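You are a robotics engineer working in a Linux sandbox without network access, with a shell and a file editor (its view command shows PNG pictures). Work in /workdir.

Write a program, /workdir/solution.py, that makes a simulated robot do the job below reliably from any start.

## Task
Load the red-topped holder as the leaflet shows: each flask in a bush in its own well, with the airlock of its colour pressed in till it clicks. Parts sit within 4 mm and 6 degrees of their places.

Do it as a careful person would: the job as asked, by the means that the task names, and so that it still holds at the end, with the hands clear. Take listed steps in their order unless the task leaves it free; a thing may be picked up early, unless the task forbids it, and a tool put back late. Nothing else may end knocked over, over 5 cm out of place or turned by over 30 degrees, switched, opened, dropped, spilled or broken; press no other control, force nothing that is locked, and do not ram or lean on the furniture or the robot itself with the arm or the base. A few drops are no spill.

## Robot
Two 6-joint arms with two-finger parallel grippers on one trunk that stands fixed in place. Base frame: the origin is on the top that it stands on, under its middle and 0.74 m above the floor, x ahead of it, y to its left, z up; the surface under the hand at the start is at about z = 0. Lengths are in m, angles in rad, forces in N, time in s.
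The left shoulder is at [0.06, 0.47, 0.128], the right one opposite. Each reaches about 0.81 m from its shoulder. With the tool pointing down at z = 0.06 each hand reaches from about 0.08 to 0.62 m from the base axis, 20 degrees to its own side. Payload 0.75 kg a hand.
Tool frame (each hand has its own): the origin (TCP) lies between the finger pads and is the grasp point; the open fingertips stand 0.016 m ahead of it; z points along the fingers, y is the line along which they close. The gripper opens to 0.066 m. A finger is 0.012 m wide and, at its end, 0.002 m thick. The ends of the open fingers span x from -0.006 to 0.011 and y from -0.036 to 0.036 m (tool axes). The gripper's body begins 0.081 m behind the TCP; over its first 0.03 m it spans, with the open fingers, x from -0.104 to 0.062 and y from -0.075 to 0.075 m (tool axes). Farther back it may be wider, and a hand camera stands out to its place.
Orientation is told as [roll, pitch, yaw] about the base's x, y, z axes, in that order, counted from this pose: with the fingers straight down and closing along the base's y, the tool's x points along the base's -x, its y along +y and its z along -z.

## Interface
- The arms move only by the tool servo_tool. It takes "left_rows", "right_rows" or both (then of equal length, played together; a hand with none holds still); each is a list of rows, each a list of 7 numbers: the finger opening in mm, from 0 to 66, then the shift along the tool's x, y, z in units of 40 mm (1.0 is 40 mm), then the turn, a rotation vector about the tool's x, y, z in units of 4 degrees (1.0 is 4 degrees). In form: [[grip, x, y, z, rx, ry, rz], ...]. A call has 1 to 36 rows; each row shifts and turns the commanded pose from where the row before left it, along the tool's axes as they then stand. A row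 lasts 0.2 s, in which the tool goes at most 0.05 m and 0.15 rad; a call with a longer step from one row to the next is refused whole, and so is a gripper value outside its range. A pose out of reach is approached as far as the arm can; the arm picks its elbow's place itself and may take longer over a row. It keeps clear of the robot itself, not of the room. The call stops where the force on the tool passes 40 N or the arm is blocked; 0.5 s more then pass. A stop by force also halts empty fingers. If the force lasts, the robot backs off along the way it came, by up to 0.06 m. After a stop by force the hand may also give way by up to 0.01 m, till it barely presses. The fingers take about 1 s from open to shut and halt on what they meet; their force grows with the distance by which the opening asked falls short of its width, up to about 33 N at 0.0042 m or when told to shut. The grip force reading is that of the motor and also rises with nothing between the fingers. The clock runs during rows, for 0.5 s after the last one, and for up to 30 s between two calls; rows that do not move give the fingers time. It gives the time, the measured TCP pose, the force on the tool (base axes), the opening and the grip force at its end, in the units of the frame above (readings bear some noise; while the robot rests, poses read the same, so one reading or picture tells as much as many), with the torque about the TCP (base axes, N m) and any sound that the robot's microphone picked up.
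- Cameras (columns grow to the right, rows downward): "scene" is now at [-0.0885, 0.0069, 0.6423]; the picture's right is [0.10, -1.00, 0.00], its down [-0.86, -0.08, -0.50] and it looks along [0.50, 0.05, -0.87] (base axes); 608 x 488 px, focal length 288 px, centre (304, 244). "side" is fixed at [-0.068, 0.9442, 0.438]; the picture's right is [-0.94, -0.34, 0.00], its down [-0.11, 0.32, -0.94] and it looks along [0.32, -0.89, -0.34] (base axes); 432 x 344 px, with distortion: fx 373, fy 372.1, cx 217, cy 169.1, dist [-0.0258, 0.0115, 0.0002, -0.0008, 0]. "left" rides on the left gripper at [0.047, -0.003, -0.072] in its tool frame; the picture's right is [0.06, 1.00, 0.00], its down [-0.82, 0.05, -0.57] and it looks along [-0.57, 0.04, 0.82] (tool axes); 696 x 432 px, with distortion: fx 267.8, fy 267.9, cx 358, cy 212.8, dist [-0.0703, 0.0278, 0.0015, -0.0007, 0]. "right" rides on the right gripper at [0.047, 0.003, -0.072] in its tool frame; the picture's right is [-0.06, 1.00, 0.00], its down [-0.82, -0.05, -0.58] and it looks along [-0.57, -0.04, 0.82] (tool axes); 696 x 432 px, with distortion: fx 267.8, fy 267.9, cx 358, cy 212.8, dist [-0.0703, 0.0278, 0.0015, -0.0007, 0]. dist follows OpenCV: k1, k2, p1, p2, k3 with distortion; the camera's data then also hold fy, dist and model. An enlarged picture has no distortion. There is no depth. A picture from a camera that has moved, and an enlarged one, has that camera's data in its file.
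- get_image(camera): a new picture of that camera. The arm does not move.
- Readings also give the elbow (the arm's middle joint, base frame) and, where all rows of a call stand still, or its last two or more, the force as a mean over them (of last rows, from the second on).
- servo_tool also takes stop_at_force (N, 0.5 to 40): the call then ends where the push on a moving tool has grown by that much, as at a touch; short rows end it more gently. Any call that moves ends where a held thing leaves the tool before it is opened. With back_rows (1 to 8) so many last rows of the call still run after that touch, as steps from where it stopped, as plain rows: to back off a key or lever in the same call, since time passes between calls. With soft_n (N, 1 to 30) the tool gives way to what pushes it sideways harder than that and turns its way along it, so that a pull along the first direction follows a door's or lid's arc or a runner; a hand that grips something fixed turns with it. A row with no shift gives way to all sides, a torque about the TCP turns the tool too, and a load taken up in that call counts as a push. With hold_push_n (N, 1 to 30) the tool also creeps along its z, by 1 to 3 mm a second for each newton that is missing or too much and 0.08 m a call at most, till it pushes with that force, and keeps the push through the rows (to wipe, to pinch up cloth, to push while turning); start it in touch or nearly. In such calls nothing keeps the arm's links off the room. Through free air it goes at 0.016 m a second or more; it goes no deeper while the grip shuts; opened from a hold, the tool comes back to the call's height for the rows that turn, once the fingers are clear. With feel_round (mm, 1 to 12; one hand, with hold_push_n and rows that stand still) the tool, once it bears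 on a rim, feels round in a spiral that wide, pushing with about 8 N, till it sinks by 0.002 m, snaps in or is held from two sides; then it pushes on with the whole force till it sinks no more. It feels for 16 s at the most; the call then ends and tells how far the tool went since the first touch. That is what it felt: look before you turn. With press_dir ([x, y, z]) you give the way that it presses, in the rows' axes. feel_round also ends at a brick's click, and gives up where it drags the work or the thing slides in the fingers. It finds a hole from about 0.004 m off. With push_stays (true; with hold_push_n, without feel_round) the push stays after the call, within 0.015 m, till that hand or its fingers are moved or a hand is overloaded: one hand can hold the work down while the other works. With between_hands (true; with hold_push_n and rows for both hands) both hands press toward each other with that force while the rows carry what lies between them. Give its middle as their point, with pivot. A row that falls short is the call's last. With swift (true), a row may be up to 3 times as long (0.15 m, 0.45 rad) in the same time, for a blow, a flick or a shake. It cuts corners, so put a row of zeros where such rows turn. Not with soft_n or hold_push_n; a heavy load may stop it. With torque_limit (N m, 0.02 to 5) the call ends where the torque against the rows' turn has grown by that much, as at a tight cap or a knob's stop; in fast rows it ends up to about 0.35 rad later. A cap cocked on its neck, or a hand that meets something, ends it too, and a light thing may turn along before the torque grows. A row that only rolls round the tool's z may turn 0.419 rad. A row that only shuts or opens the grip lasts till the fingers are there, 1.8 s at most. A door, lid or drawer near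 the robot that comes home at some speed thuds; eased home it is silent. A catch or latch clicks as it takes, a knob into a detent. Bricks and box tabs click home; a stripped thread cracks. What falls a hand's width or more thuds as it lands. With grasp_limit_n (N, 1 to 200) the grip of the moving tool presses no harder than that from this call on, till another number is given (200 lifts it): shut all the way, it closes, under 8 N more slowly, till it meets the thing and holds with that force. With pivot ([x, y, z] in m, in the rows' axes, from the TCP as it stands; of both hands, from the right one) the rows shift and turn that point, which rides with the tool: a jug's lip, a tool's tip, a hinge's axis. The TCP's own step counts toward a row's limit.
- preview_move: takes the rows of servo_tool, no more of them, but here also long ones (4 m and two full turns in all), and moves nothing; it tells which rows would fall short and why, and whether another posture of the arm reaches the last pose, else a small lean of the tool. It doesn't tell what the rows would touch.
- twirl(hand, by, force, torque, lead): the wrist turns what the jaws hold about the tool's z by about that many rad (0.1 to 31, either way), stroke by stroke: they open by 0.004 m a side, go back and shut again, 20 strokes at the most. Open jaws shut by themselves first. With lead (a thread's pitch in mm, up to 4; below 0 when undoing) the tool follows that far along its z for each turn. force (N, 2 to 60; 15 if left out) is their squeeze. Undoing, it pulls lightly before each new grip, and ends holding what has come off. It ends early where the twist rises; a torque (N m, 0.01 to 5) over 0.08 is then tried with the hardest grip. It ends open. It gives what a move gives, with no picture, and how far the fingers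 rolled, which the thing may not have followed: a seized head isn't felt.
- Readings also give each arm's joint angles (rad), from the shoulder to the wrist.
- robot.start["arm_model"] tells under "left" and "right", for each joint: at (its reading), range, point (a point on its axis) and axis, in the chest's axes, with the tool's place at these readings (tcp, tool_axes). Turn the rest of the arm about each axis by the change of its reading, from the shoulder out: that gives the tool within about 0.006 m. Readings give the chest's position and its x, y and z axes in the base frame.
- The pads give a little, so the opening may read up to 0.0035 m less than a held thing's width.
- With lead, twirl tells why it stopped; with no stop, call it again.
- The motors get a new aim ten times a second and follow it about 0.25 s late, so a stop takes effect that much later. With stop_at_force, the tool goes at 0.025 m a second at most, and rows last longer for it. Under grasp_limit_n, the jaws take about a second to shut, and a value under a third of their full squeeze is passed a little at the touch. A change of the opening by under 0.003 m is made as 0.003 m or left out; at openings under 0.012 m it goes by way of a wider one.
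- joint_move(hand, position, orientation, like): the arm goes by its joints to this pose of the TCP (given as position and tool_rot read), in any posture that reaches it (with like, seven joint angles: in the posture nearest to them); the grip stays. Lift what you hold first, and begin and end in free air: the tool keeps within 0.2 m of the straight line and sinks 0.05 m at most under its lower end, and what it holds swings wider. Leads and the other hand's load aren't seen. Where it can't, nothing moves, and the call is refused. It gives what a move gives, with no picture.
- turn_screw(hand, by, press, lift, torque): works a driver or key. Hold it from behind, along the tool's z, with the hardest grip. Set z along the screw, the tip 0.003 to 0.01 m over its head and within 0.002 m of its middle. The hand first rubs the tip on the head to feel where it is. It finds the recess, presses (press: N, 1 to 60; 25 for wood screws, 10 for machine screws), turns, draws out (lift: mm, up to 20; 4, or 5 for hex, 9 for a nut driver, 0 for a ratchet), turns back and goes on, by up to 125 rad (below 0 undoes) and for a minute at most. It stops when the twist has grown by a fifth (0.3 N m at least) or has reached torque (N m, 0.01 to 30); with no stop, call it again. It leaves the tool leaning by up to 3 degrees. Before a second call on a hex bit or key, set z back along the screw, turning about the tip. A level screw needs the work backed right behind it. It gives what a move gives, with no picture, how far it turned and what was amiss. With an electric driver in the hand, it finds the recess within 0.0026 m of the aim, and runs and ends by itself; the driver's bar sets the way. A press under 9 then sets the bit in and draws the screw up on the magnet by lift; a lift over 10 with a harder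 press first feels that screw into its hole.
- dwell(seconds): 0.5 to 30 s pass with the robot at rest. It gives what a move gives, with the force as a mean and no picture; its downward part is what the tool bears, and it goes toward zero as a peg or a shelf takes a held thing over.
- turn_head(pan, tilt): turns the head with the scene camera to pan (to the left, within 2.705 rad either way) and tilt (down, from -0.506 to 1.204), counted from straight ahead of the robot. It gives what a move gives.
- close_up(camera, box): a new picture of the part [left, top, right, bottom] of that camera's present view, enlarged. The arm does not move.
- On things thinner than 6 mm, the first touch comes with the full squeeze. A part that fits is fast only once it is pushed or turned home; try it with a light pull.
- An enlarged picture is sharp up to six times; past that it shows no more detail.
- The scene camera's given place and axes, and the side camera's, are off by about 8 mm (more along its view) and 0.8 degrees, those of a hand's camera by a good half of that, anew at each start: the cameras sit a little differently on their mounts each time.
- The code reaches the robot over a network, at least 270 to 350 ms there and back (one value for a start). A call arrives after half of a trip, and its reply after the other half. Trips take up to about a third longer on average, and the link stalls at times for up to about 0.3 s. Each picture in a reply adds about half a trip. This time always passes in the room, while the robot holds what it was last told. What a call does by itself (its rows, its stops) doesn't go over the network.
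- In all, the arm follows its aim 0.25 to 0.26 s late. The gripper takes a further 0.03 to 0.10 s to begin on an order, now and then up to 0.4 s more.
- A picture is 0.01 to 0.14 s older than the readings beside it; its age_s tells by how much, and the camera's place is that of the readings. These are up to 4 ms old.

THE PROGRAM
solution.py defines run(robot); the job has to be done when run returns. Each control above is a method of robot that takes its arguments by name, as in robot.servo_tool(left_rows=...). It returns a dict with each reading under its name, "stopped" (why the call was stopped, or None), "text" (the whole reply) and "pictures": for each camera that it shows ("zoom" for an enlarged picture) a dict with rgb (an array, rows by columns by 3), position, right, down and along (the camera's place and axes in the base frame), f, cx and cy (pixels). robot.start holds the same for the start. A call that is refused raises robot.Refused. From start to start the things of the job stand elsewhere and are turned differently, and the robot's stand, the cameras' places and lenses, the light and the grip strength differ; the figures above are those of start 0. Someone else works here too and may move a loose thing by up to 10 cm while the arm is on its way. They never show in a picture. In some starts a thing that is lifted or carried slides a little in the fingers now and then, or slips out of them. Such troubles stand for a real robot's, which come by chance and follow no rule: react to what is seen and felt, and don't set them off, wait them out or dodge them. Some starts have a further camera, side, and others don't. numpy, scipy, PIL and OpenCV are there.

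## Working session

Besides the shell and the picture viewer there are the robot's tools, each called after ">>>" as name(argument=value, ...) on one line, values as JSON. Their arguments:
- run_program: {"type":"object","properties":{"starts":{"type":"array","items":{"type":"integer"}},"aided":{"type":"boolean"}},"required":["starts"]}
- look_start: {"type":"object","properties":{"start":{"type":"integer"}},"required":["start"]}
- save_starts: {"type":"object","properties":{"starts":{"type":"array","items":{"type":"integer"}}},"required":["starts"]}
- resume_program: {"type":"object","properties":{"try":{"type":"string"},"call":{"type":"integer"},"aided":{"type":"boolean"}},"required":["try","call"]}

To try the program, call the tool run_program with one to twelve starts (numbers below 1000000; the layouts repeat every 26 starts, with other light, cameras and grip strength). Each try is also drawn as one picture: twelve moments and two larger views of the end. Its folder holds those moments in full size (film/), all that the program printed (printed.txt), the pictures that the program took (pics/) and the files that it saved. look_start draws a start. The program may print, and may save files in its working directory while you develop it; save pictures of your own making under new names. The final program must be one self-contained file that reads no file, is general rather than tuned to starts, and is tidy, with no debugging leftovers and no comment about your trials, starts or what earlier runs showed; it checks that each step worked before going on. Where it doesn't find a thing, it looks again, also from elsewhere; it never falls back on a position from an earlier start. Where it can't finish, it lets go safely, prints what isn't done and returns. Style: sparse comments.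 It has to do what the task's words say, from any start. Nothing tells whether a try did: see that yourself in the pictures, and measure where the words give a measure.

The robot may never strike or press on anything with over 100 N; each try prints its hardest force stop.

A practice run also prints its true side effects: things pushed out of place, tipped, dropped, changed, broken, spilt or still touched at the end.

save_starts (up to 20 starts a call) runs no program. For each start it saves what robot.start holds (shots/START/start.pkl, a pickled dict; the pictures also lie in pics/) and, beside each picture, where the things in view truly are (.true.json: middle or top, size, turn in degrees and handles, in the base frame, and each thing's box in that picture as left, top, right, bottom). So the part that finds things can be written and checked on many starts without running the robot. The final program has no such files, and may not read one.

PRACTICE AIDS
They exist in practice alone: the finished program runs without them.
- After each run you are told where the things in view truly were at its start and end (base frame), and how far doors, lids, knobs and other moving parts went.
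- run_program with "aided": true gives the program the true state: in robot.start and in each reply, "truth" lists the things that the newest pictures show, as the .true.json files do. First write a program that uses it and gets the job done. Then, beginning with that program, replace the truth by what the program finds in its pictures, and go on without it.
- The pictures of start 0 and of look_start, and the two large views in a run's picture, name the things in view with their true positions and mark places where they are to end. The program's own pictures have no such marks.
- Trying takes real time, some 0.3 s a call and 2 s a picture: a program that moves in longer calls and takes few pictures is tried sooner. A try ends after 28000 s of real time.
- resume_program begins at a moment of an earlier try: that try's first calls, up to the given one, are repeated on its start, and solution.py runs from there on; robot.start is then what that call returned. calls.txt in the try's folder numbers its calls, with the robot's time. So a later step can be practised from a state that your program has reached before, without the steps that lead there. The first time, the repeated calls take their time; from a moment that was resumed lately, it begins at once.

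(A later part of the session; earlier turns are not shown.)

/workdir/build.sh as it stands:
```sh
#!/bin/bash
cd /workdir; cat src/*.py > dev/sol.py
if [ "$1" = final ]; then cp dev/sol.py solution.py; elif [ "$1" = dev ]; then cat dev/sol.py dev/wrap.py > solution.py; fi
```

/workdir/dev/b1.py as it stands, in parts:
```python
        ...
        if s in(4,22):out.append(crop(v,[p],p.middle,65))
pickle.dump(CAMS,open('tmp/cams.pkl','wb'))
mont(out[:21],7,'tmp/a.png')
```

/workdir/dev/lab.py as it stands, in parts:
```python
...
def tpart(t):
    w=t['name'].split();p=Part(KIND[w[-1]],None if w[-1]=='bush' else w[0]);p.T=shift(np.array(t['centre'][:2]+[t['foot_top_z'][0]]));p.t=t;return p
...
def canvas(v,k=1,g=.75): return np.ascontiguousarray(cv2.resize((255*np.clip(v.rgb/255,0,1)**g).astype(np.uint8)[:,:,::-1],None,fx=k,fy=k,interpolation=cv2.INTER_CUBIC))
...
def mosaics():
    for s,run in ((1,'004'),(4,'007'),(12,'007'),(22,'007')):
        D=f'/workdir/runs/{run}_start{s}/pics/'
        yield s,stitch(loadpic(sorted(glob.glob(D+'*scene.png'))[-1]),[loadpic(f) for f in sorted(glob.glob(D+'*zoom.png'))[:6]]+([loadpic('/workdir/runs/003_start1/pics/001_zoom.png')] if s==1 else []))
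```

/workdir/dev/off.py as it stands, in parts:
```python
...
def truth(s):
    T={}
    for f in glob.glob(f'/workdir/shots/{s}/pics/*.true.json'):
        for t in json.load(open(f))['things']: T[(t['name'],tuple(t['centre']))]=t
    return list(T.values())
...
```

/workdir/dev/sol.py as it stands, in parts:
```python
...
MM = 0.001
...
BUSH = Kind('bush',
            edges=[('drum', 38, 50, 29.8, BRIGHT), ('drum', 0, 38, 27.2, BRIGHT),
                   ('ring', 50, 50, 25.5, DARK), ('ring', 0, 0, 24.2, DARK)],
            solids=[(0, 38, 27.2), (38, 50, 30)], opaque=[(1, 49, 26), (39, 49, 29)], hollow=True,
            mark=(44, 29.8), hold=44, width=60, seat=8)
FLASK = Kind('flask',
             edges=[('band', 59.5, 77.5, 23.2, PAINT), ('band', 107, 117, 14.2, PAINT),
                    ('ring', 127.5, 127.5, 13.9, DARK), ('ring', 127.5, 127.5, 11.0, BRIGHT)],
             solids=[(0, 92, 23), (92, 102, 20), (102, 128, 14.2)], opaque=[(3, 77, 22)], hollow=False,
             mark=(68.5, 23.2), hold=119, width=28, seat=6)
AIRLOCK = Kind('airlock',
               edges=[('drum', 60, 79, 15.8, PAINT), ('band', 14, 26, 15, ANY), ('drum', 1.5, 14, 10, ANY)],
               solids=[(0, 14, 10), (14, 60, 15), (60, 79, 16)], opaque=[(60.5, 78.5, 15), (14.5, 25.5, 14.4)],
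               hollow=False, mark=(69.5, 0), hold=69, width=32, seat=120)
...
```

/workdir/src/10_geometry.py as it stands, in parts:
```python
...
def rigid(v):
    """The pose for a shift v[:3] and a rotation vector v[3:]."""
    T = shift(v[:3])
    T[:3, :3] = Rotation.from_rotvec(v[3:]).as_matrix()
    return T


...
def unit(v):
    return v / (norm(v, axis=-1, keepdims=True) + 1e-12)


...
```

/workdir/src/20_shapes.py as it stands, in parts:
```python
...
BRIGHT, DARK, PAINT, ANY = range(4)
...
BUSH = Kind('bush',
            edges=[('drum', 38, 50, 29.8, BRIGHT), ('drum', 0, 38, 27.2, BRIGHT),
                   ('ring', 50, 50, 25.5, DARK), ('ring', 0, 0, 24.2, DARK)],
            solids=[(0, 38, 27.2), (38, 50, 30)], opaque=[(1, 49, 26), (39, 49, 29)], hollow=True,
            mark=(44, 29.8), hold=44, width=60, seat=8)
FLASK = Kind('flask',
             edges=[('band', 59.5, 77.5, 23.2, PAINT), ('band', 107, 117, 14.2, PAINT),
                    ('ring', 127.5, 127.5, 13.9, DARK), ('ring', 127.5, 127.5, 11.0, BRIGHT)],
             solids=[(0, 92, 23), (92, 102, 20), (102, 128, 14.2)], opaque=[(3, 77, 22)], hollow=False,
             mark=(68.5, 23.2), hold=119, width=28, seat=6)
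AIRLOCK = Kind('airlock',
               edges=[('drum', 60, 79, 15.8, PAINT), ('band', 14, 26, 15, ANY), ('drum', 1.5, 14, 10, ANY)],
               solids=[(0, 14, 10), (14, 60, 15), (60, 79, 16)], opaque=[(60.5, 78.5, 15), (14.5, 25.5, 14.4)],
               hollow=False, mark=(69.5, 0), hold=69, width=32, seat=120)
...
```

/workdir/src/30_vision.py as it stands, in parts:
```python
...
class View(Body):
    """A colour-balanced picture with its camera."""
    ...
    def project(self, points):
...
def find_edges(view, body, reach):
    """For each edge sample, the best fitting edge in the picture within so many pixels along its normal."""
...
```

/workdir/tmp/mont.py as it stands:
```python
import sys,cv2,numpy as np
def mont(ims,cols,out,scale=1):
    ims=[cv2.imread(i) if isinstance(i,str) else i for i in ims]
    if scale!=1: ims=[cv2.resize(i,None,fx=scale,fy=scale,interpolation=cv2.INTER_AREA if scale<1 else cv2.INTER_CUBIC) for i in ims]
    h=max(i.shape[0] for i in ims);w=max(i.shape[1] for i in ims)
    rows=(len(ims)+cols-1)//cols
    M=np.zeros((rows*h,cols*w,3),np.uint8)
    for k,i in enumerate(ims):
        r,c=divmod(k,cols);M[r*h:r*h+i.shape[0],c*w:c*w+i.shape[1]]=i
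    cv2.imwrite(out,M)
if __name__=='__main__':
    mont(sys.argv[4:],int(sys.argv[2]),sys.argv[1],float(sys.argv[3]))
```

```bash
cd /workdir && cat dev/off.py dev/a5.py dev/a4.py dev/e3.py; cat shots/22/pics/000_scene.true.json | head -c 3000; ls runs/005_start1/pics | head -100 | tr '\n' ' '
```

```text
import sys,glob,json,pickle,cv2,numpy as np
sys.path.insert(0,'/workdir/tmp');sys.path.insert(0,'/workdir/dev')
from mont import mont
from scipy.optimize import least_squares
from scipy.ndimage import map_coordinates,gaussian_filter,gaussian_filter1d
from scipy.spatial.transform import Rotation as Rot
np.set_printoptions(precision=4,suppress=True,linewidth=180)
def loadpic(f):
    d=json.load(open(f[:-4]+'.json'));d={k:(np.array(v) if isinstance(v,list) else v) for k,v in d.items()}
    d['rgb']=cv2.imread(f)[:,:,::-1].copy();return d
def truth(s):
    T={}
    for f in glob.glob(f'/workdir/shots/{s}/pics/*.true.json'):
        for t in json.load(open(f))['things']: T[(t['name'],tuple(t['centre']))]=t
    return list(T.values())
class Cam:
    def __init__(s,d):
        s.im=d['rgb'].astype(np.float32);s.p=np.array(d['position']);R=np.stack([d['right'],d['down'],d['along']],1)
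        u,_,v=np.linalg.svd(R);s.R=u@v;s.f=np.array([d['f'],d.get('fy',d['f'])]);s.c=np.array([d['cx'],d['cy']])-.5;s.k=np.array(d.get('dist',np.zeros(5)))
        s.p0,s.R0=s.p.copy(),s.R.copy()
    def adj(s,x): s.p=s.p0+x[:3];s.R=Rot.from_rotvec(x[3:6]).as_matrix()@s.R0;return s
    def proj(s,P):
        Q=(P-s.p)@s.R;x,y=Q[...,0]/Q[...,2],Q[...,1]/Q[...,2];r=x*x+y*y;k1,k2,p1,p2,k3=s.k;g=1+r*(k1+r*(k2+r*k3))
        return np.stack([x*g+2*p1*x*y+p2*(r+2*x*x),y*g+p1*(r+2*y*y)+2*p2*x*y],-1)*s.f+s.c
    def hit(s,uv,z):
        K=np.array([[s.f[0],0,s.c[0]],[0,s.f[1],s.c[1]],[0,0,1]])
        n=cv2.undistortPoints(np.array(uv,float).reshape(-1,1,2),K,s.k).reshape(-1,2);d=np.c_[n,np.ones(len(n))]@s.R.T
        return s.p+d*((z-s.p[2])/d[:,2])[:,None]
    def inside(s,uv,m=3): return (uv[...,0]>m)&(uv[...,1]>m)&(uv[...,0]<s.im.shape[1]-1-m)&(uv[...,1]<s.im.shape[0]-1-m)
    def sample(s,P,im=None):
        uv=s.proj(P).astype(np.float32);return cv2.remap(s.im if im is None else im,uv[...,0],uv[...,1],cv2.INTER_CUBIC)
from off import *
from base0 import *
np.set_printoptions(precision=2,suppress=True,linewidth=180)
L=pickle.load(open('runs/004_start1/log.pkl','rb'));O=pickle.load(open('tmp/pnp1.pkl','rb'))
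def frames(side,q):
    A=rz(q[0]);B=A@ry(q[1]);C=B@ry(q[2]);D=C@rz(q[3]);R=D@ry(q[4])@rz(q[5])
    s=SH[side];e=s+B@UP;w=e+C[:,2]*L2
    return [s,s,e,w,w,w],[A[:,2],A[:,1],A[:,1],C[:,2],D[:,1],R[:,2]],R
def grav(side,q):
    P,A,R=frames(side,q);s,e,w=P[0],P[2],P[3]
    M=[(1,.79,s+.7*(e-s)),(2,.32,e+.35*(w-e)),(3,.41,e+.84*(w-e)),(4,.115,w+.046*R[:,2]),(5,.6,w+R@[-.024,0,.11])]
    return np.array([sum(np.cross(c-P[j],[0,0,-9.81*m])@A[j] for k,m,c in M if k>=j) for j in range(6)])
for side in SH:
    D=[]
    for f,p,R,p0,R0_ in O:
        if side not in f: continue
        l=[l for l in L if l['name']=='get_image' and l['args']['camera']==side][5+len(D)];tp,tR=pose(side,l['last']);q=jq(side,l['last'])
        q2=least_squares(lambda q:np.r_[fk(side,q)[0]-tp,.1*Rot.from_matrix(fk(side,q)[1]@tR.T).as_rotvec()],q).x
        D.append((q2,grav(side,q2),p,R,tR.T@(p0-tp),tR.T@R0_,ik(side,*l['cmd'][side])-q2,q-q2))
    print('joint read diff',np.mean([d[7] for d in D],0)*1e3,np.std([d[7] for d in D],0)*1e3)
    print('mount',np.mean([d[4] for d in D],0)*1e3,np.std([d[4] for d in D],0)*1e3)
    def res(x,use):
        o=[];x=x*use
        for q,g,p,R,mp,mR,e,_ in D:
            tp,tR=fk(side,q+x[:6]+x[12:18]*g+x[18:24]*np.tanh(e/.001)+x[24:30]*np.tanh(g/.03)+x[36:42]*(q-D[0][0]))
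            B=Rot.from_rotvec(x[33:36]).as_matrix();tp=SH[side]+B@(tp-SH[side])+x[30:33];tR=B@tR
            o.append(np.r_[(tp+tR@(mp+x[6:9])-p)*1000,Rot.from_matrix(tR@Rot.from_rotvec(x[9:12]).as_matrix()@mR@R.T).as_rotvec()*250])
        return np.array(o)
    for name,blocks in (('off',[0,1]),('grav',[0,1,2]),('grav+dir',[0,1,2,3]),('grav+gsign',[0,1,2,4]),('grav+base',[0,1,2,5]),('grav+gain',[0,1,2,6]),('all',range(7))):
        use=np.repeat([k in blocks for k in range(7)],6)
        r=least_squares(lambda x:np.r_[res(x,use).ravel(),x*10],np.zeros(42));E=res(r.x,use)
        print(side,name,'rms',E.std(0))
        if name in('off','grav+gsign','all'):print(r.x.reshape(7,6)[list(blocks)]*1000)
from off import *
# g: x,y,yaw,h,t,pitch,off,r_top,r_low,hx,hy
g0=np.array([.25,0,0,.043,.003,.085,.009,.0285,.028,.1,.135])
def model(g,eye):
    x,y,yaw,h,t,pi,off,rt,rl,hx,hy=g;P=[];N=[];K=[]
    a=np.linspace(0,2*np.pi,32,endpoint=False);n=np.c_[np.cos(a),np.sin(a),0*a];e=eye-[g0[0],g0[1],0]
    for i in (-.5,.5):
        for j in (-1,0,1):
            c=np.array([off+i*pi,j*pi,0]);c0=np.array([.009+i*.085,j*.085,0]);far=((e-c0-n*.028)*n).sum(1)<0
            P.append(c+n*np.where(far,rl,rt)[:,None]+np.outer(np.where(far,h-t,h),[0,0,1]));N.append(-n)
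    for ax,hh,ll in((0,hx,.12),(1,hy,.085)):
        for sg in(-1,1):
            n1=np.eye(3)[ax]*sg;s=np.linspace(-ll,ll,30);vis=e@n1>g0[9+ax]
            P.append(n1*hh+np.outer(s,np.eye(3)[1-ax])+[0,0,h-t*vis]);N.append(np.tile(n1,(30,1)))
    R=Rot.from_rotvec([0,0,yaw]).as_matrix()
    return np.vstack(P)@R.T+[x,y,0],np.vstack(N)@R.T
def edges(c,P,N,w):
    uv=c.proj(P);t=c.proj(P+np.cross([0,0,1],N)*1e-4)-uv;n=np.c_[t[:,1],-t[:,0]];n/=np.linalg.norm(n,axis=1)[:,None]
    n*=np.sign(((c.proj(P+N*1e-4)-uv)*n).sum(1))[:,None]
    s=np.arange(-w-2,w+2.01,.25);S=(uv[:,None]+s[None,:,None]*n[:,None]).astype(np.float32)
    v=cv2.remap(c.im,S[...,0],S[...,1],cv2.INTER_LINEAR);f=v[...,0]-v[...,1]
    d=-gaussian_filter1d(f,3,axis=1,order=1)*4;d[:,:8]=0;d[:,-8:]=0;k=d.argmax(1).clip(8,len(s)-9);i=np.arange(len(k))
    a,b,e=d[i,k-1],d[i,k],d[i,k+1];o=s[k]+.25*.5*(a-e)/(a-2*b+e-1e-9)
    ok=(b>10)&c.inside(uv,w+3)&(v[i,k+8,1]>45)&((P-c.p)@c.R[:,2]>.05)
    return uv+o[:,None]*n,n,ok
def fit(c,g,coarse=True):
    x=np.zeros(6)
    if coarse:
        P,N=model(g,c.p);red=cv2.GaussianBlur(((c.im[...,0]>1.7*c.im[...,1])&(c.im[...,0]>50)).astype(np.float32),(0,0),2);best=-1e9
        for a in np.arange(-.14,.141,.014):
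            for b in np.arange(-.14,.141,.014):
                for e in (-.06,0,.06):
                    y=np.r_[0,0,0,c.R0@[a,b,e]];c.adj(y);s=c.sample((P-N*.006)[None],red).sum()-c.sample((P+N*.006)[None],red).sum()
                    if s>best:best,x=s,y
    for w in (10,8,5,3,2,2):
        c.adj(x);P,N=model(g,c.p);c.eye=c.p.copy();u,n,ok=edges(c,P,N,w)
        r=least_squares(lambda x:((c.adj(x).proj(P)-u)*n).sum(1)[ok],x,loss='cauchy',f_scale=w/6,x_scale=.01);x=r.x
    c.adj(x);c.x=x;c.obs=(u,n,ok);c.res=np.median(np.abs(r.fun));c.sd=np.sqrt(np.diag(np.linalg.inv(r.jac.T@r.jac)))*.3
if __name__=='__main__':
    D='runs/004_start1/pics/'
    F=sorted(glob.glob(D+'*left.png'))[6:]+sorted(glob.glob(D+'*right.png'))[6:]
    C=[Cam(loadpic(f)) for f in F]
    S=Cam(loadpic(D+'007_zoom.png')).adj(np.load('tmp/adj1.npy'));S.eye=S.p
    g=g0
    for it in range(2):
        for c in C: fit(c,g)
        S.obs=edges(S,*model(g,S.p),6)
        G=C[::3]
        def res(v):
            o=[]
            for i,c in enumerate(G+[S]):
                if c is not S:c.adj(v[11+6*i:17+6*i])
                u,n,ok=c.obs;o.append(((c.proj(model(v[:11],c.eye)[0])-u)*n).sum(1)[ok])
            return np.concatenate(o+[[(v[5]-.085)*1e5]*50])
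        r=least_squares(res,np.r_[g,np.concatenate([c.x for c in G])],loss='cauchy',f_scale=.4,x_scale=.01,max_nfev=15);g=r.x[:11];print(g*1000,np.median(np.abs(r.fun)))
    O=[]
    for f,c in zip(F,C):
        fit(c,g);print(f[-13:],(c.x[:3]*1000).round(1),np.degrees(c.x[3:]).round(2),c.obs[2].sum(),c.res.round(2),(c.sd*1000).round(1));O.append((f,c.p,c.R,c.p0,c.R0))
    pickle.dump(O,open('tmp/pnp1.pkl','wb'))
def tfk(side,q):
    x=np.array(CAL[side]);tp,tR=fk(side,q+x[:6]);B=Rot.from_rotvec(x[15:18]).as_matrix()
    return SH[side]+B@(tp-SH[side])+x[12:15],B@tR
def tik(side,p,R):
    x=np.array(CAL[side]);B=Rot.from_rotvec(x[15:18]).as_matrix()
    return ik(side,B.T@(np.array(p)-x[12:15]-SH[side])+SH[side],B.T@R)-x[:6]
FR=np.array([.0025,.012,.009,.002,.004,.003])
def main(b):
    np.set_printoptions(precision=1,suppress=True,linewidth=200)
    for s in SH:b.cmd[s]=(b.cmd[s][0],R0)
    lag={s:np.zeros(6) for s in SH}
    def qnow(s):return ik(s,*pose(s,b.r))
    def show(tag,s,p=None):
        r=b.r;P=tfk(s,qnow(s))[0]
        print(b.n,tag,'t',r['t'],'at',P*1e3,'err',None if p is None else (P-p)*1e3,'lag',(ik(s,*b.cmd[s])-qnow(s))*1e3,'F',r[s+'_ft_force'],'w',r[s+'_gripper_width'],r[s+'_grasp_force'],{k:v for k,v in r.items() if k not in b.robot.start and 'allow' not in k},r['stopped'])
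    def go(s,p,R,fix=0,step=.04,joint=False):
        p=np.array(p,float);qd=tik(s,p,R);q0=qnow(s);p0,_=tfk(s,q0)
        if joint: n=int(np.abs(qd-q0).max()/.08)+1;Q=[q0+(qd-q0)*(i+1)/n for i in range(n)]
        else: n=int(np.linalg.norm(p-p0)/step)+1;Q=[tik(s,p0+(p-p0)*(i+1)/n,R) for i in range(n)]
        P=[]
        for a,c in zip([q0]+Q,Q):
            lag[s]=np.clip(lag[s]+(c-a)*2,-FR,FR);P.append(fk(s,c+lag[s]))
        b.move(s,P,step=.049,turn=.149);show('go',s,p)
        for i in range(fix):
            e=qd-qnow(s);new=np.clip(lag[s]+e*1.5,-FR,FR);qc=ik(s,*b.cmd[s])+e+new-lag[s];lag[s]=new
            b.move(s,[fk(s,qc)]);show('  fix',s,p)
    sc=b.call('get_image',camera='scene')['pictures']['scene']
    def zoom(p,w=110,name=None,near=None):
        d=np.array(p)-sc['position'];u=sc['cx']+sc['f']*(d@sc['right'])/(d@sc['along'])-4;v=sc['cy']+sc['f']*(d@sc['down'])/(d@sc['along'])
        u=np.clip(u,w/2,608-w/2);v=max(v,w*.4)
        r=b.call('close_up',camera='scene',box=[int(u-w/2),int(v-w*.4),int(u+w/2),int(v+w*.4)]);tr(p,name)
    def tr(p,name):
        for t in b.truth or []:
            if name and name in t['name'] and np.linalg.norm((np.array(t['centre'])-p)[:2])<.04:print('      TRUE',t['name'],t['centre'],t['tilt'],t['foot_top_z'])
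    def pics(s,name):
        return
        p=tfk(s,qnow(s))[0];b.call('get_image',camera=s);tr(p,name);zoom(p-[0,0,.03])
    def out(s,p,tilt,dh=0):return tool(np.arctan2(p[1]-SH[s][1],p[0]-.06)+dh,tilt)
    for s in SH:
        p=[.28,SH[s][1],.3];r=b.call('joint_move',hand=s,position=p,orientation=[0,0,0]);b.cmd[s]=(np.array(p),R0);show('jm',s)
        b.move(s,[b.cmd[s]]);show('zero',s);b.move(s,[b.cmd[s]]);show('zero',s)
    W=np.array([.2162,-.085])
    def job(s,name,xy,zg,w,zin,depth,tilt,dh,W,ztr):
        R=out(s,xy,tilt,dh);b.grip[s]=66
        go(s,[*xy,ztr],R,joint=True);go(s,[*xy,zg+.06],R);pics(s,name);go(s,[*xy,zg+.03],R,fix=1);go(s,[*xy,zg],R,fix=1,step=.015);pics(s,name)
        b.setgrip(s,0,1);show('shut',s);pics(s,name)
        go(s,[*xy,ztr],R);pics(s,name);R=out(s,W,tilt)
        go(s,[*W,ztr],R,joint=True);go(s,[*W,zg+zin+.012],R,fix=2);pics(s,name)
        for d in depth:
            go(s,[*W,zg+zin-d],R,step=.006)
        return R
    def leave(s,name,R,W,g,z):
        b.setgrip(s,g,1);show('open',s);go(s,[*W,z],R);pics(s,name);go(s,[.3,SH[s][1],.28],R0,joint=True);b.call('get_image',camera=s);zoom([*W,.1],name=name)
    R=job('left','yellow banded',[.413,.289],.121,28,.056,(0,.012,.03,.048),.4,0,W,.23);leave('left','yellow banded',R,W,50,.22)
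    s='right';R=job(s,'yellow topped',[.345,-.512],.072,32,.134,(0,.006,.010,.013,.016,.02,.024,.028,.032,.036,.014),.25,0,W,.25)
    zoom([*W,.15],name='yellow')
    go(s,[*W,.21],R,step=.006);zoom([*W,.15],name='yellow')
    p,Rc=b.cmd[s];b.move(s,[(p-[0,0,.04],Rc)],step=.004,stop_at_force=8);show('stopf',s);print(b.r['text'][:150])
    b.move(s,[b.cmd[s]]);show('zero',s)
    b.setgrip(s,50,1);show('open',s)
    p,Rc=b.cmd[s];b.move(s,[(p+[0,0,.06],Rc)]);show('up',s)
    zoom([*W,.15],name='yellow')
    print('.'*2500)
{"time_s": 0.0, "things": [{"name": "well bush", "centre": [0.423, -0.126, 0.025], "size": [0.06, 0.06, 0.05], "yaw": -90.0, "tilt": 0, "foot_top_z": [0.0, 0.05], "box": [345, 148, 369, 177]}, {"name": "red banded flask", "centre": [0.266, 0.067, 0.07], "size": [0.046, 0.046, 0.128], "yaw": -97.0, "tilt": 0, "foot_top_z": [0.006, 0.134], "box": [269, 182, 291, 219]}, {"name": "well bush", "centre": [0.257, -0.118, 0.025], "size": [0.06, 0.06, 0.05], "yaw": 51.0, "tilt": 0, "foot_top_z": [0.0, 0.05], "box": [345, 202, 371, 232]}, {"name": "yellow banded flask", "centre": [0.415, 0.312, 0.064], "size": [0.046, 0.046, 0.128], "yaw": -46.0, "tilt": 0, "foot_top_z": [0.0, 0.128], "box": [171, 130, 202, 176]}, {"name": "well bush", "centre": [0.134, -0.027, 0.025], "size": [0.06, 0.06, 0.05], "yaw": 25.0, "tilt": 0, "foot_top_z": [0.0, 0.05], "box": [307, 248, 334, 279]}, {"name": "blue banded flask", "centre": [0.307, 0.355, 0.05], "size": [0.046, 0.046, 0.128], "yaw": -27.0, "tilt": 61, "foot_top_z": [-0.01, 0.109], "box": [132, 179, 193, 209]}, {"name": "well bush", "centre": [0.407, -0.356, 0.025], "size": [0.06, 0.06, 0.05], "yaw": -82.0, "tilt": 0, "foot_top_z": [0.0, 0.05], "box": [430, 153, 460, 182]}, {"name": "green banded flask", "centre": [0.167, 0.185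, 0.064], "size": [0.046, 0.046, 0.128], "yaw": 129.0, "tilt": 0, "foot_top_z": [0.0, 0.128], "box": [209, 224, 241, 263]}, {"name": "red topped airlock", "centre": [0.4, -0.032, 0.04], "size": [0.032, 0.032, 0.079], "yaw": -49.0, "tilt": 0, "foot_top_z": [0.0, 0.079], "box": [315, 151, 329, 178]}, {"name": "yellow topped airlock", "centre": [0.148, -0.323, 0.04], "size": [0.032, 0.032, 0.079], "yaw": -92.0, "tilt": 0, "foot_top_z": [0.0, 0.079], "box": [442, 245, 470, 268]}, {"name": "blue topped airlock", "centre": [0.07, -0.129, 0.04], "size": [0.032, 0.032, 0.079], "yaw": 107.0, "tilt": 0, "foot_top_z": [0.0, 0.079], "box": [359, 279, 380, 301]}, {"name": "green topped airlock", "centre": [0.54, -0.263, 0.04], "size": [0.032, 0.032, 0.079], "yaw": 147.0, "tilt": 0, "foot_top_z": [0.0, 0.079], "box": [396, 111, 414, 139]}, {"name": "leaflet", "centre": [0.607, 0.117, 0.133], "size": [0.42, 0.193, 0.265], "yaw": -97.0, "tilt": 0, "foot_top_z": [0.0, 0.265], "box": [172, 0, 356, 151]}]}000_left.json 000_left.png 000_right.json 000_right.png 000_scene.json 000_scene.png 000_side.json 000_side.png 002_zoom.json 002_zoom.png 005_zoom.json 005_zoom.png 008_zoom.json 008_zoom.png 013_right.json 013_right.png 014_zoom.json 014_zoom.png 020_right.json 020_right.png 021_zoom.json 021_zoom.png 024_right.json 024_right.png 025_zoom.json 025_zoom.png 027_right.json 027_right.png 028_zoom.json 028_zoom.png 034_right.json 034_right.png 035_zoom.json 035_zoom.png 038_right.json 038_right.png 040_right.json 040_right.png 042_right.json 042_right.png 046_right.json 046_right.png 047_zoom.json 047_zoom.png 050_right.json 050_right.png 051_zoom.json 051_zoom.png 054_left.json 054_left.png 055_zoom.json 055_zoom.png 061_left.json 061_left.png 062_zoom.json 062_zoom.png 065_left.json 065_left.png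 066_zoom.json 066_zoom.png 068_left.json 068_left.png 069_zoom.json 069_zoom.png 076_left.json 076_left.png 077_zoom.json 077_zoom.png 079_left.json 079_left.png 082_left.json 082_left.png 084_left.json 084_left.png 086_left.json 086_left.png 090_left.json 090_left.png 091_zoom.json 091_zoom.png 094_left.json 094_left.png 095_zoom.json 095_zoom.png 098_right.json 098_right.png 099_zoom.json 099_zoom.png 105_right.json 105_right.png 106_zoom.json 106_zoom.png 109_right.json 109_right.png 110_zoom.json 110_zoom.png 112_right.json 112_right.png 113_zoom.json 113_zoom.png 
```

View /workdir/tmp/a.png

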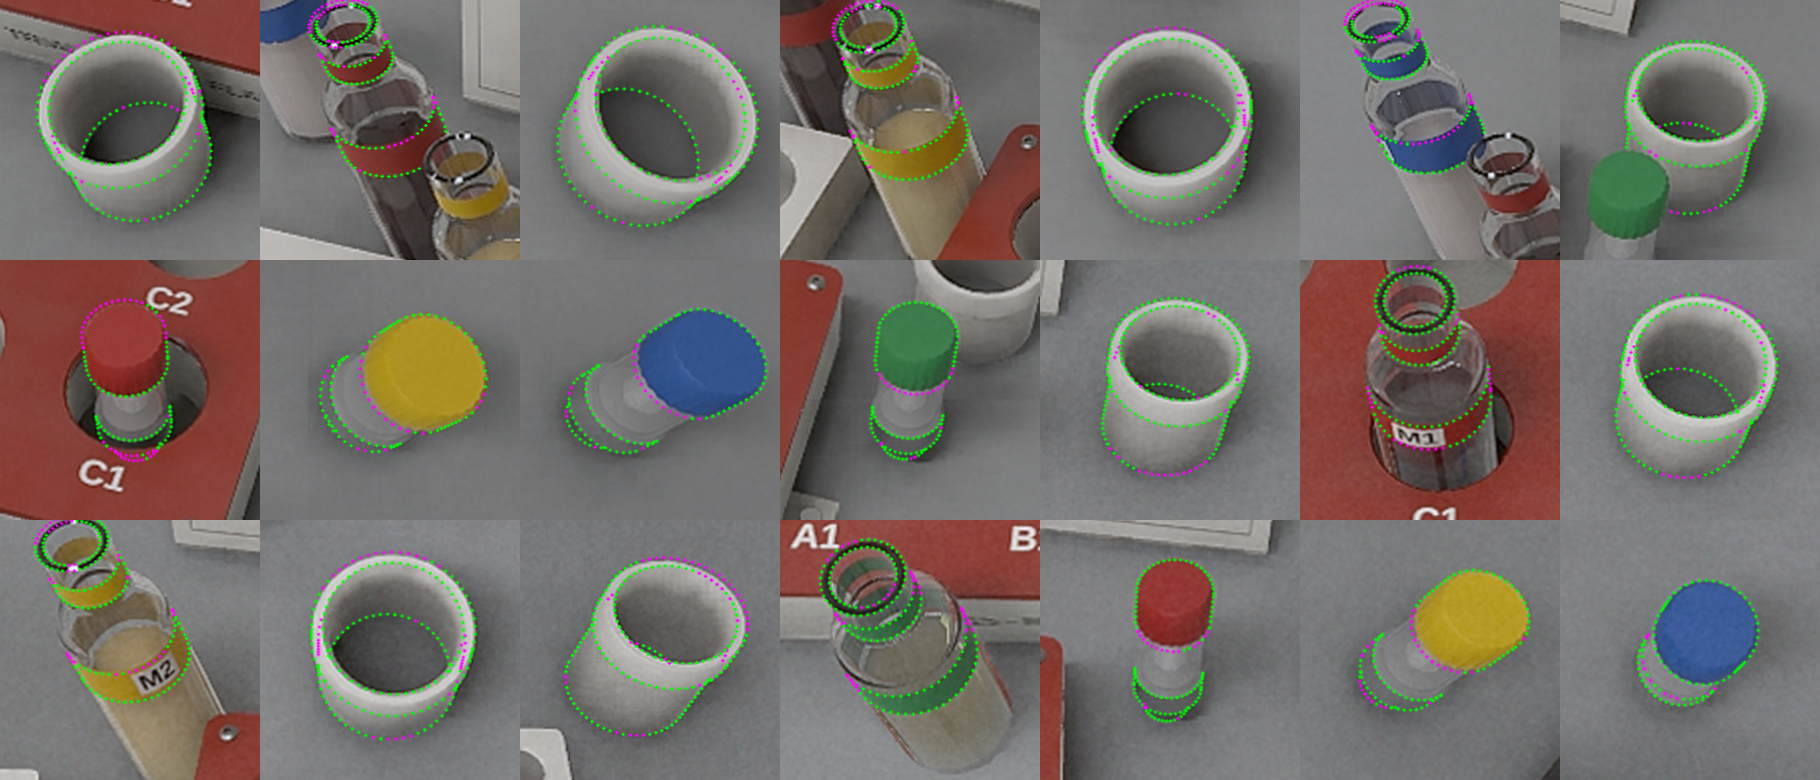

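```bash
cd /workdir && cat > dev/b2.py <<'EOF'
from lab import *
CAMS=pickle.load(open('tmp/cams.pkl','rb'))
V=[]
for s,d in mosaics():
    v=View(d,CAMS[s]);v.s=s;v.parts=[tpart(t) for t in truth(s) if t['name']!='leaflet' and t['tilt']==0];V.append(v)
E={'bush':[list(e) for e in BUSH.edges],'flask':[list(e) for e in FLASK.edges],'airlock':[list(e) for e in AIRLOCK.edges]}
E['flask'][0][1:3]=62,80;E['airlock'][0][1]=62
keys=[(k,i,j) for k in E for i in range(len(E[k])) for j in (1,2,3)]
for it,reach in enumerate((4,4,3,3,2,2,2)):
    J=[];O=[];W=[]
    for vi,v in enumerate(V):
        for p in v.parts:
            k0=p.kind
            for i,e in enumerate(E[k0.name]):
                p.kind=k0._replace(edges=[tuple(e)],opaque=k0.opaque if k0.name!='airlock' else [(63,78,15),(16,25,14)]);ed=find_edges(v,p,reach)
                if not len(ed.point):continue
                pull=((v.project(ed.point[:,None]+1e-4*np.eye(3))-ed.pixel[:,None])*ed.normal[:,None]).sum(2)*10
                loc=(ed.point-p.foot)/MM;row=np.zeros((len(pull),len(keys)+6*len(V)))
                lo=np.abs(loc[:,2]-e[1])<1e-3;hi=(np.abs(loc[:,2]-e[2])<1e-3)&~lo
                row[:,keys.index((k0.name,i,1))]=lo*pull[:,2];row[:,keys.index((k0.name,i,2))]=hi*pull[:,2];row[:,keys.index((k0.name,i,3))]=(unit(loc[:,:2])*pull[:,:2]).sum(1)
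                row[:,len(keys)+6*vi:len(keys)+6*vi+6]=-np.c_[pull,np.cross(ed.point,pull)]
                J.append(row);O.append(ed.offset);W.append(ed.weight)
            p.kind=k0
    J=np.vstack(J);O=np.concatenate(O);W=np.concatenate(W)/(1+(O/(reach*.5))**2)
    S=np.r_[[1e4 if k in(('bush',0,2),('bush',1,1),('airlock',0,2)) else .5 for k in keys],np.full(6*len(V),.01)]
    H=J.T@(W[:,None]*J)+np.diag(S);x=np.linalg.solve(H,J.T@(W*O))
    for (k,i,j),d in zip(keys,x):E[k][i][j]+=d
    for k in E:
        for e in E[k]:
            if e[0]=='ring':e[2]=e[1]
    for vi,v in enumerate(V):v.T=rigid(x[len(keys)+6*vi:][:6]*MM)@v.T
    if it in(3,6):
        for k in E:print(k,[(e[0],*np.round(e[1:4],1).tolist()) for e in E[k]])
pickle.dump({v.s:v.T for v in V},open('tmp/cams2.pkl','wb'))
EOF
python3 dev/b2.py; python3 - <<'EOF'
import sys;sys.path.insert(0,'/workdir/dev')
from lab import *
D='/workdir/runs/005_start1/pics/'
print(sorted(f[-13:] for f in glob.glob(D+'*.png') if 'zoom' not in f)[28:])
mont([cv2.imread(D+f+'.png') for f in ('013_right','027_right','054_left','068_left','076_left','109_right')],3,'/workdir/tmp/a.png')
EOF
```

```text
bush [('drum', 38.0, 50.0, 29.4), ('drum', 0.0, 53.0, 27.3), ('ring', 50.5, 50.5, 25.7), ('ring', 1.7, 1.7, 24.0)]
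flask [('band', 63.9, 81.9, 23.0), ('band', 109.2, 119.2, 14.1), ('ring', 128.1, 128.1, 13.7), ('ring', 128.0, 128.0, 11.2)]
airlock [('drum', 60.0, 79.0, 15.3), ('band', 14.0, 24.9, 14.9), ('drum', 3.9, 14.0, 10.6)]
bush [('drum', 38.5, 50.0, 29.5), ('drum', 0.1, 53.4, 27.2), ('ring', 50.8, 50.8, 25.7), ('ring', 1.8, 1.8, 24.0)]
flask [('band', 64.3, 82.3, 23.0), ('band', 109.5, 119.5, 14.1), ('ring', 128.4, 128.4, 13.7), ('ring', 128.3, 128.3, 11.2)]
airlock [('drum', 60.4, 78.9, 15.3), ('band', 14.4, 25.4, 15.0), ('drum', 4.2, 14.0, 10.8)]
['112_right.png', '119_right.png', '122_right.png', '125_right.png', '127_right.png', '129_right.png', '133_right.png', '136_right.png', '142_right.png', '145_right.png']/workdir/dev/sol.py:461: RuntimeWarning: Mean of empty slice.
  return contour, pixel, normal, seen.mean()
numpy/_core/_methods.py:144: RuntimeWarning: invalid value encountered in scalar divide
  ret = ret.dtype.type(ret / rcount)
```

View /workdir/tmp/a.png

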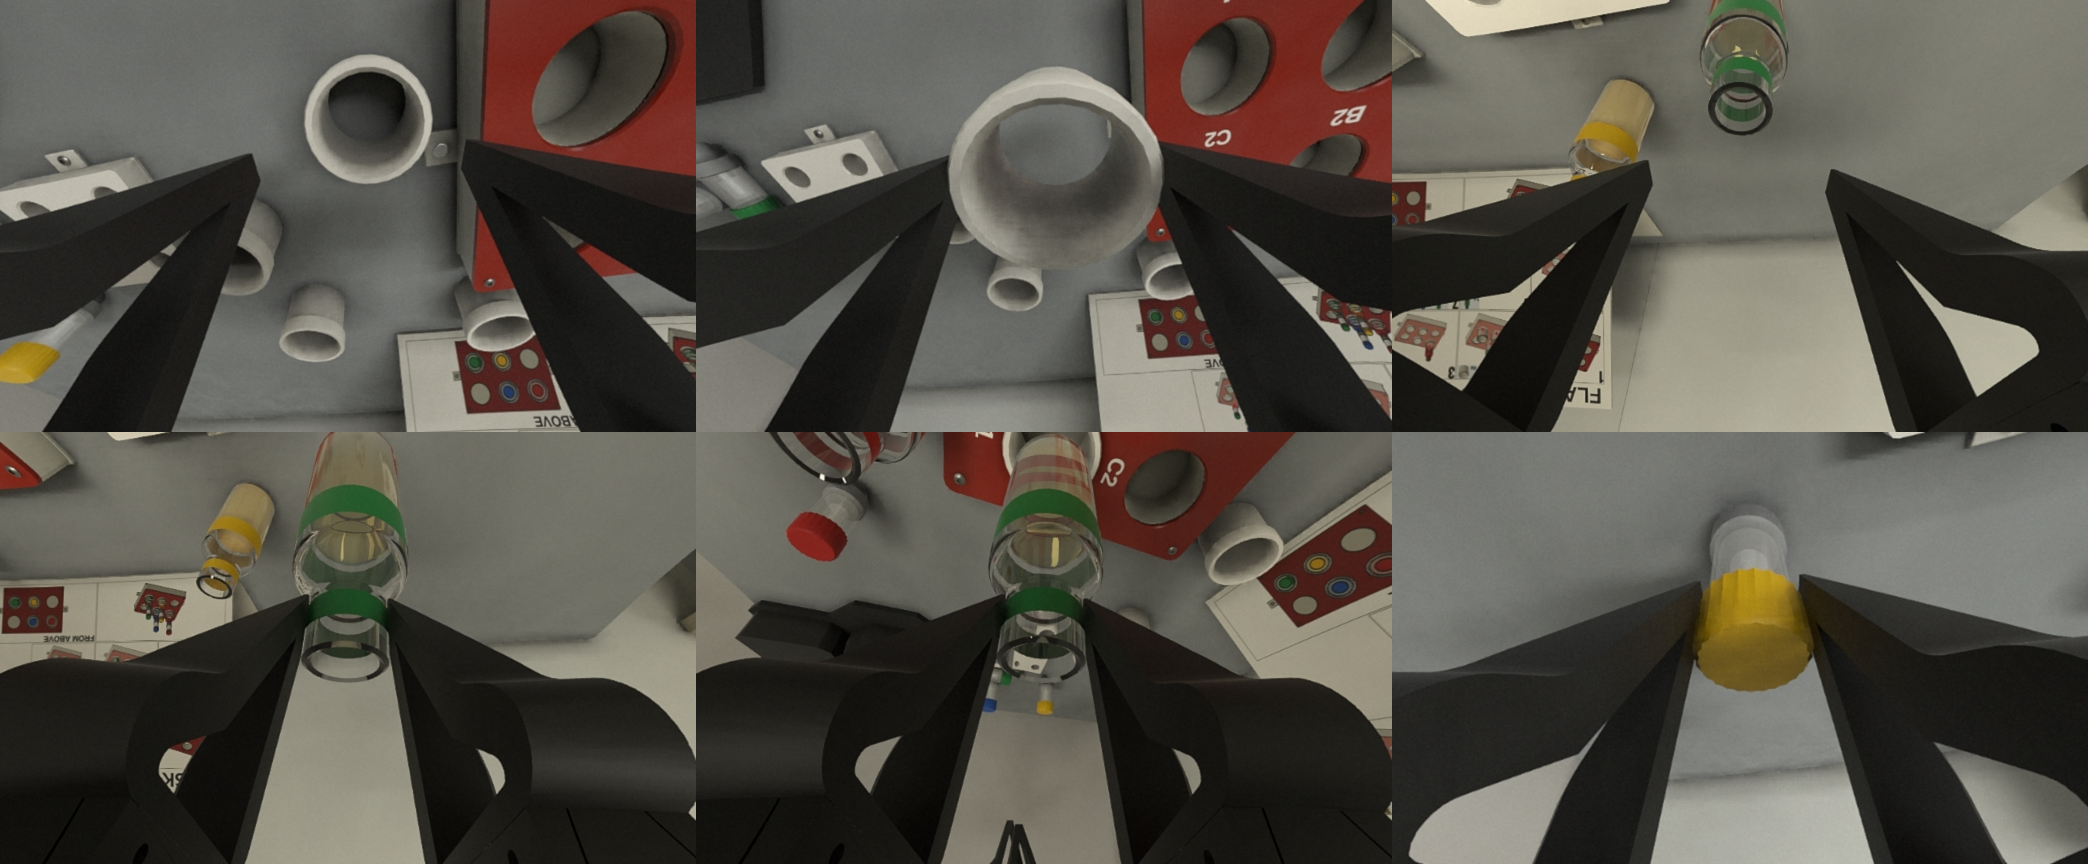

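```bash
cd /workdir && python3 - <<'EOF'
import re
s=open('src/20_shapes.py').read()
s=s.replace("""('drum', 38, 50, 29.8, BRIGHT), ('drum', 0, 38, 27.2, BRIGHT),
                   ('ring', 50, 50, 25.5, DARK), ('ring', 0, 0, 24.2, DARK)]""","""('drum', 38.2, 50, 29.5, BRIGHT), ('drum', 0, 44, 27.2, BRIGHT),
                   ('ring', 50.2, 50.2, 25.6, DARK), ('ring', 1.2, 1.2, 24, DARK)]""").replace("opaque=[(1, 49, 26), (39, 49, 29)]","opaque=[(2, 49, 26), (39, 49, 28.8)]").replace("mark=(44, 29.8)","mark=(50, 27.6)")
s=s.replace("""('band', 59.5, 77.5, 23.2, PAINT), ('band', 107, 117, 14.2, PAINT),
                    ('ring', 127.5, 127.5, 13.9, DARK), ('ring', 127.5, 127.5, 11.0, BRIGHT)]""","""('band', 64, 82, 23.1, PAINT), ('band', 109.2, 119.2, 14.1, PAINT),
                    ('ring', 128, 128, 13.7, DARK), ('ring', 128, 128, 11.2, BRIGHT)]""").replace("opaque=[(3, 77, 22)]","opaque=[(3, 81, 22)]").replace("mark=(68.5, 23.2)","mark=(73, 23.1)")
s=s.replace("('drum', 60, 79, 15.8, PAINT), ('band', 14, 26, 15, ANY), ('drum', 1.5, 14, 10, ANY)","('drum', 60.2, 79, 15.4, PAINT), ('band', 14, 25.2, 15, ANY), ('drum', 4, 16, 10.7, ANY)").replace("(60.5, 78.5, 15), (14.5, 25.5, 14.4)","(61, 78.5, 14.8), (14.5, 24.7, 14.4)")
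open('src/20_shapes.py','w').write(s)
EOF
./build.sh; cat > dev/b3.py <<'EOF'
from lab import *
C=pickle.load(open('tmp/cams2.pkl','rb'))
for s,d in mosaics():
    if s==22: cv2.imwrite('tmp/a.png',canvas(View(d,C[s]))[:1300])
EOF
python3 dev/b3.py; ls runs/003_start1/pics; python3 - <<'EOF'
import pickle,numpy as np
for s in range(0,40,2):
    d=pickle.load(open(f'/workdir/shots/{s}/start.pkl','rb'))
    print(s,d['head pan, tilt'],d['left_position'],d['right_position'],round(d['pictures']['scene']['f']),np.round(d['pictures']['scene']['position'],3), 'dist' in d['pictures']['scene'])
print(d.keys())
EOF
```

```text
000_left.json
000_left.png
000_right.json
000_right.png
000_scene.json
000_scene.png
000_side.json
000_side.png
001_zoom.json
001_zoom.png
002_zoom.json
002_zoom.png
003_zoom.json
003_zoom.png
004_zoom.json
004_zoom.png
005_zoom.json
005_zoom.png
006_zoom.json
006_zoom.png
007_zoom.json
007_zoom.png
008_zoom.json
008_zoom.png
009_zoom.json
009_zoom.png
010_zoom.json
010_zoom.png
013_left.json
013_left.png
0 [0.096, 1.049] [0.351, 0.0506, 0.2267] [0.396, -0.4694, 0.2217] 288 [-0.088  0.007  0.642] False
2 [0.068, 0.972] [0.3471, 0.0743, 0.2268] [0.3212, -0.2681, 0.2897] 300 [-0.083  0.005  0.648] False
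4 [0.278, 1.031] [0.3861, 0.4497, 0.2919] [0.3961, -0.4699, 0.2046] 296 [-0.09   0.02   0.644] False
6 [-0.031, 1.026] [0.2898, 0.0154, 0.2267] [0.3374, -0.2868, 0.2293] 244 [-0.087 -0.002  0.644] False
8 [0.38, 1.005] [0.326, 0.3707, 0.2569] [0.2903, -0.0051, 0.2255] 314 [-0.09   0.028  0.646] False
10 [0.328, 1.019] [0.3365, 0.4247, 0.2705] [0.3957, -0.47, 0.2046] 298 [-0.09   0.024  0.644] False
12 [-0.131, 1.065] [0.3965, 0.4701, 0.2695] [0.3876, -0.4453, 0.2746] 233 [-0.09  -0.009  0.641] False
14 [-0.101, 1.014] [0.2761, 0.0876, 0.2736] [0.3962, -0.4697, 0.2677] 313 [-0.086 -0.008  0.645] False
16 [0.218, 1.065] [0.4477, 0.3682, 0.2284] [0.2892, -0.0216, 0.2267] 291 [-0.091  0.015  0.641] False
18 [0.028, 1.026] [0.35, 0.0552, 0.2259] [0.3958, -0.47, 0.2223] 274 [-0.087  0.002  0.644] False
20 [-0.003, 0.995] [0.349, 0.0621, 0.2265] [0.3958, -0.4708, 0.2245] 315 [-0.084 -0.     0.646] False
22 [0.03, 1.143] [0.3495, 0.0586, 0.2268] [0.4134, -0.3274, 0.2289] 283 [-0.096  0.002  0.636] False
24 [-0.03, 0.927] [0.3399, 0.1019, 0.227] [0.2971, -0.1927, 0.2739] 286 [-0.08  -0.002  0.652] False
26 [0.098, 1.051] [0.3478, 0.0699, 0.2522] [0.3967, -0.4691, 0.2477] 234 [-0.089  0.007  0.642] False
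28 [0.061, 1.004] [0.3443, 0.0843, 0.2264] [0.2876, -0.2069, 0.2882] 242 [-0.085  0.005  0.646] False
30 [0.236, 1.089] [0.3429, 0.4532, 0.2536] [0.3961, -0.4698, 0.2046] 288 [-0.093  0.016  0.64 ] False
32 [-0.023, 0.929] [0.3518, 0.044, 0.2263] [0.3324, -0.3394, 0.3003] 229 [-0.08  -0.002  0.652] False
34 [0.358, 1.005] [0.2593, 0.3289, 0.353] [0.3958, -0.4698, 0.2044] 235 [-0.09   0.026  0.646] False
36 [0.326, 0.934] [0.3756, 0.4311, 0.2854] [0.3957, -0.47, 0.2046] 305 [-0.084  0.026  0.651] False
38 [-0.168, 0.951] [0.3965, 0.4705, 0.2869] [0.3161, -0.4011, 0.2923] 290 [-0.082 -0.013  0.65 ] False
dict_keys(['stopped', 'text', 't', 'left_position', 'left_tool_rot', 'left_ft_force', 'left_ft_torque', 'left_gripper_width', 'left_grasp_force', 'left_joint angles', 'left_elbow', 'right_position', 'right_tool_rot', 'right_ft_force', 'right_ft_torque', 'right_gripper_width', 'right_grasp_force', 'right_joint angles', 'right_elbow', 'chest position', 'chest axes', 'head pan, tilt', 'pictures', 'arm_model'])
```

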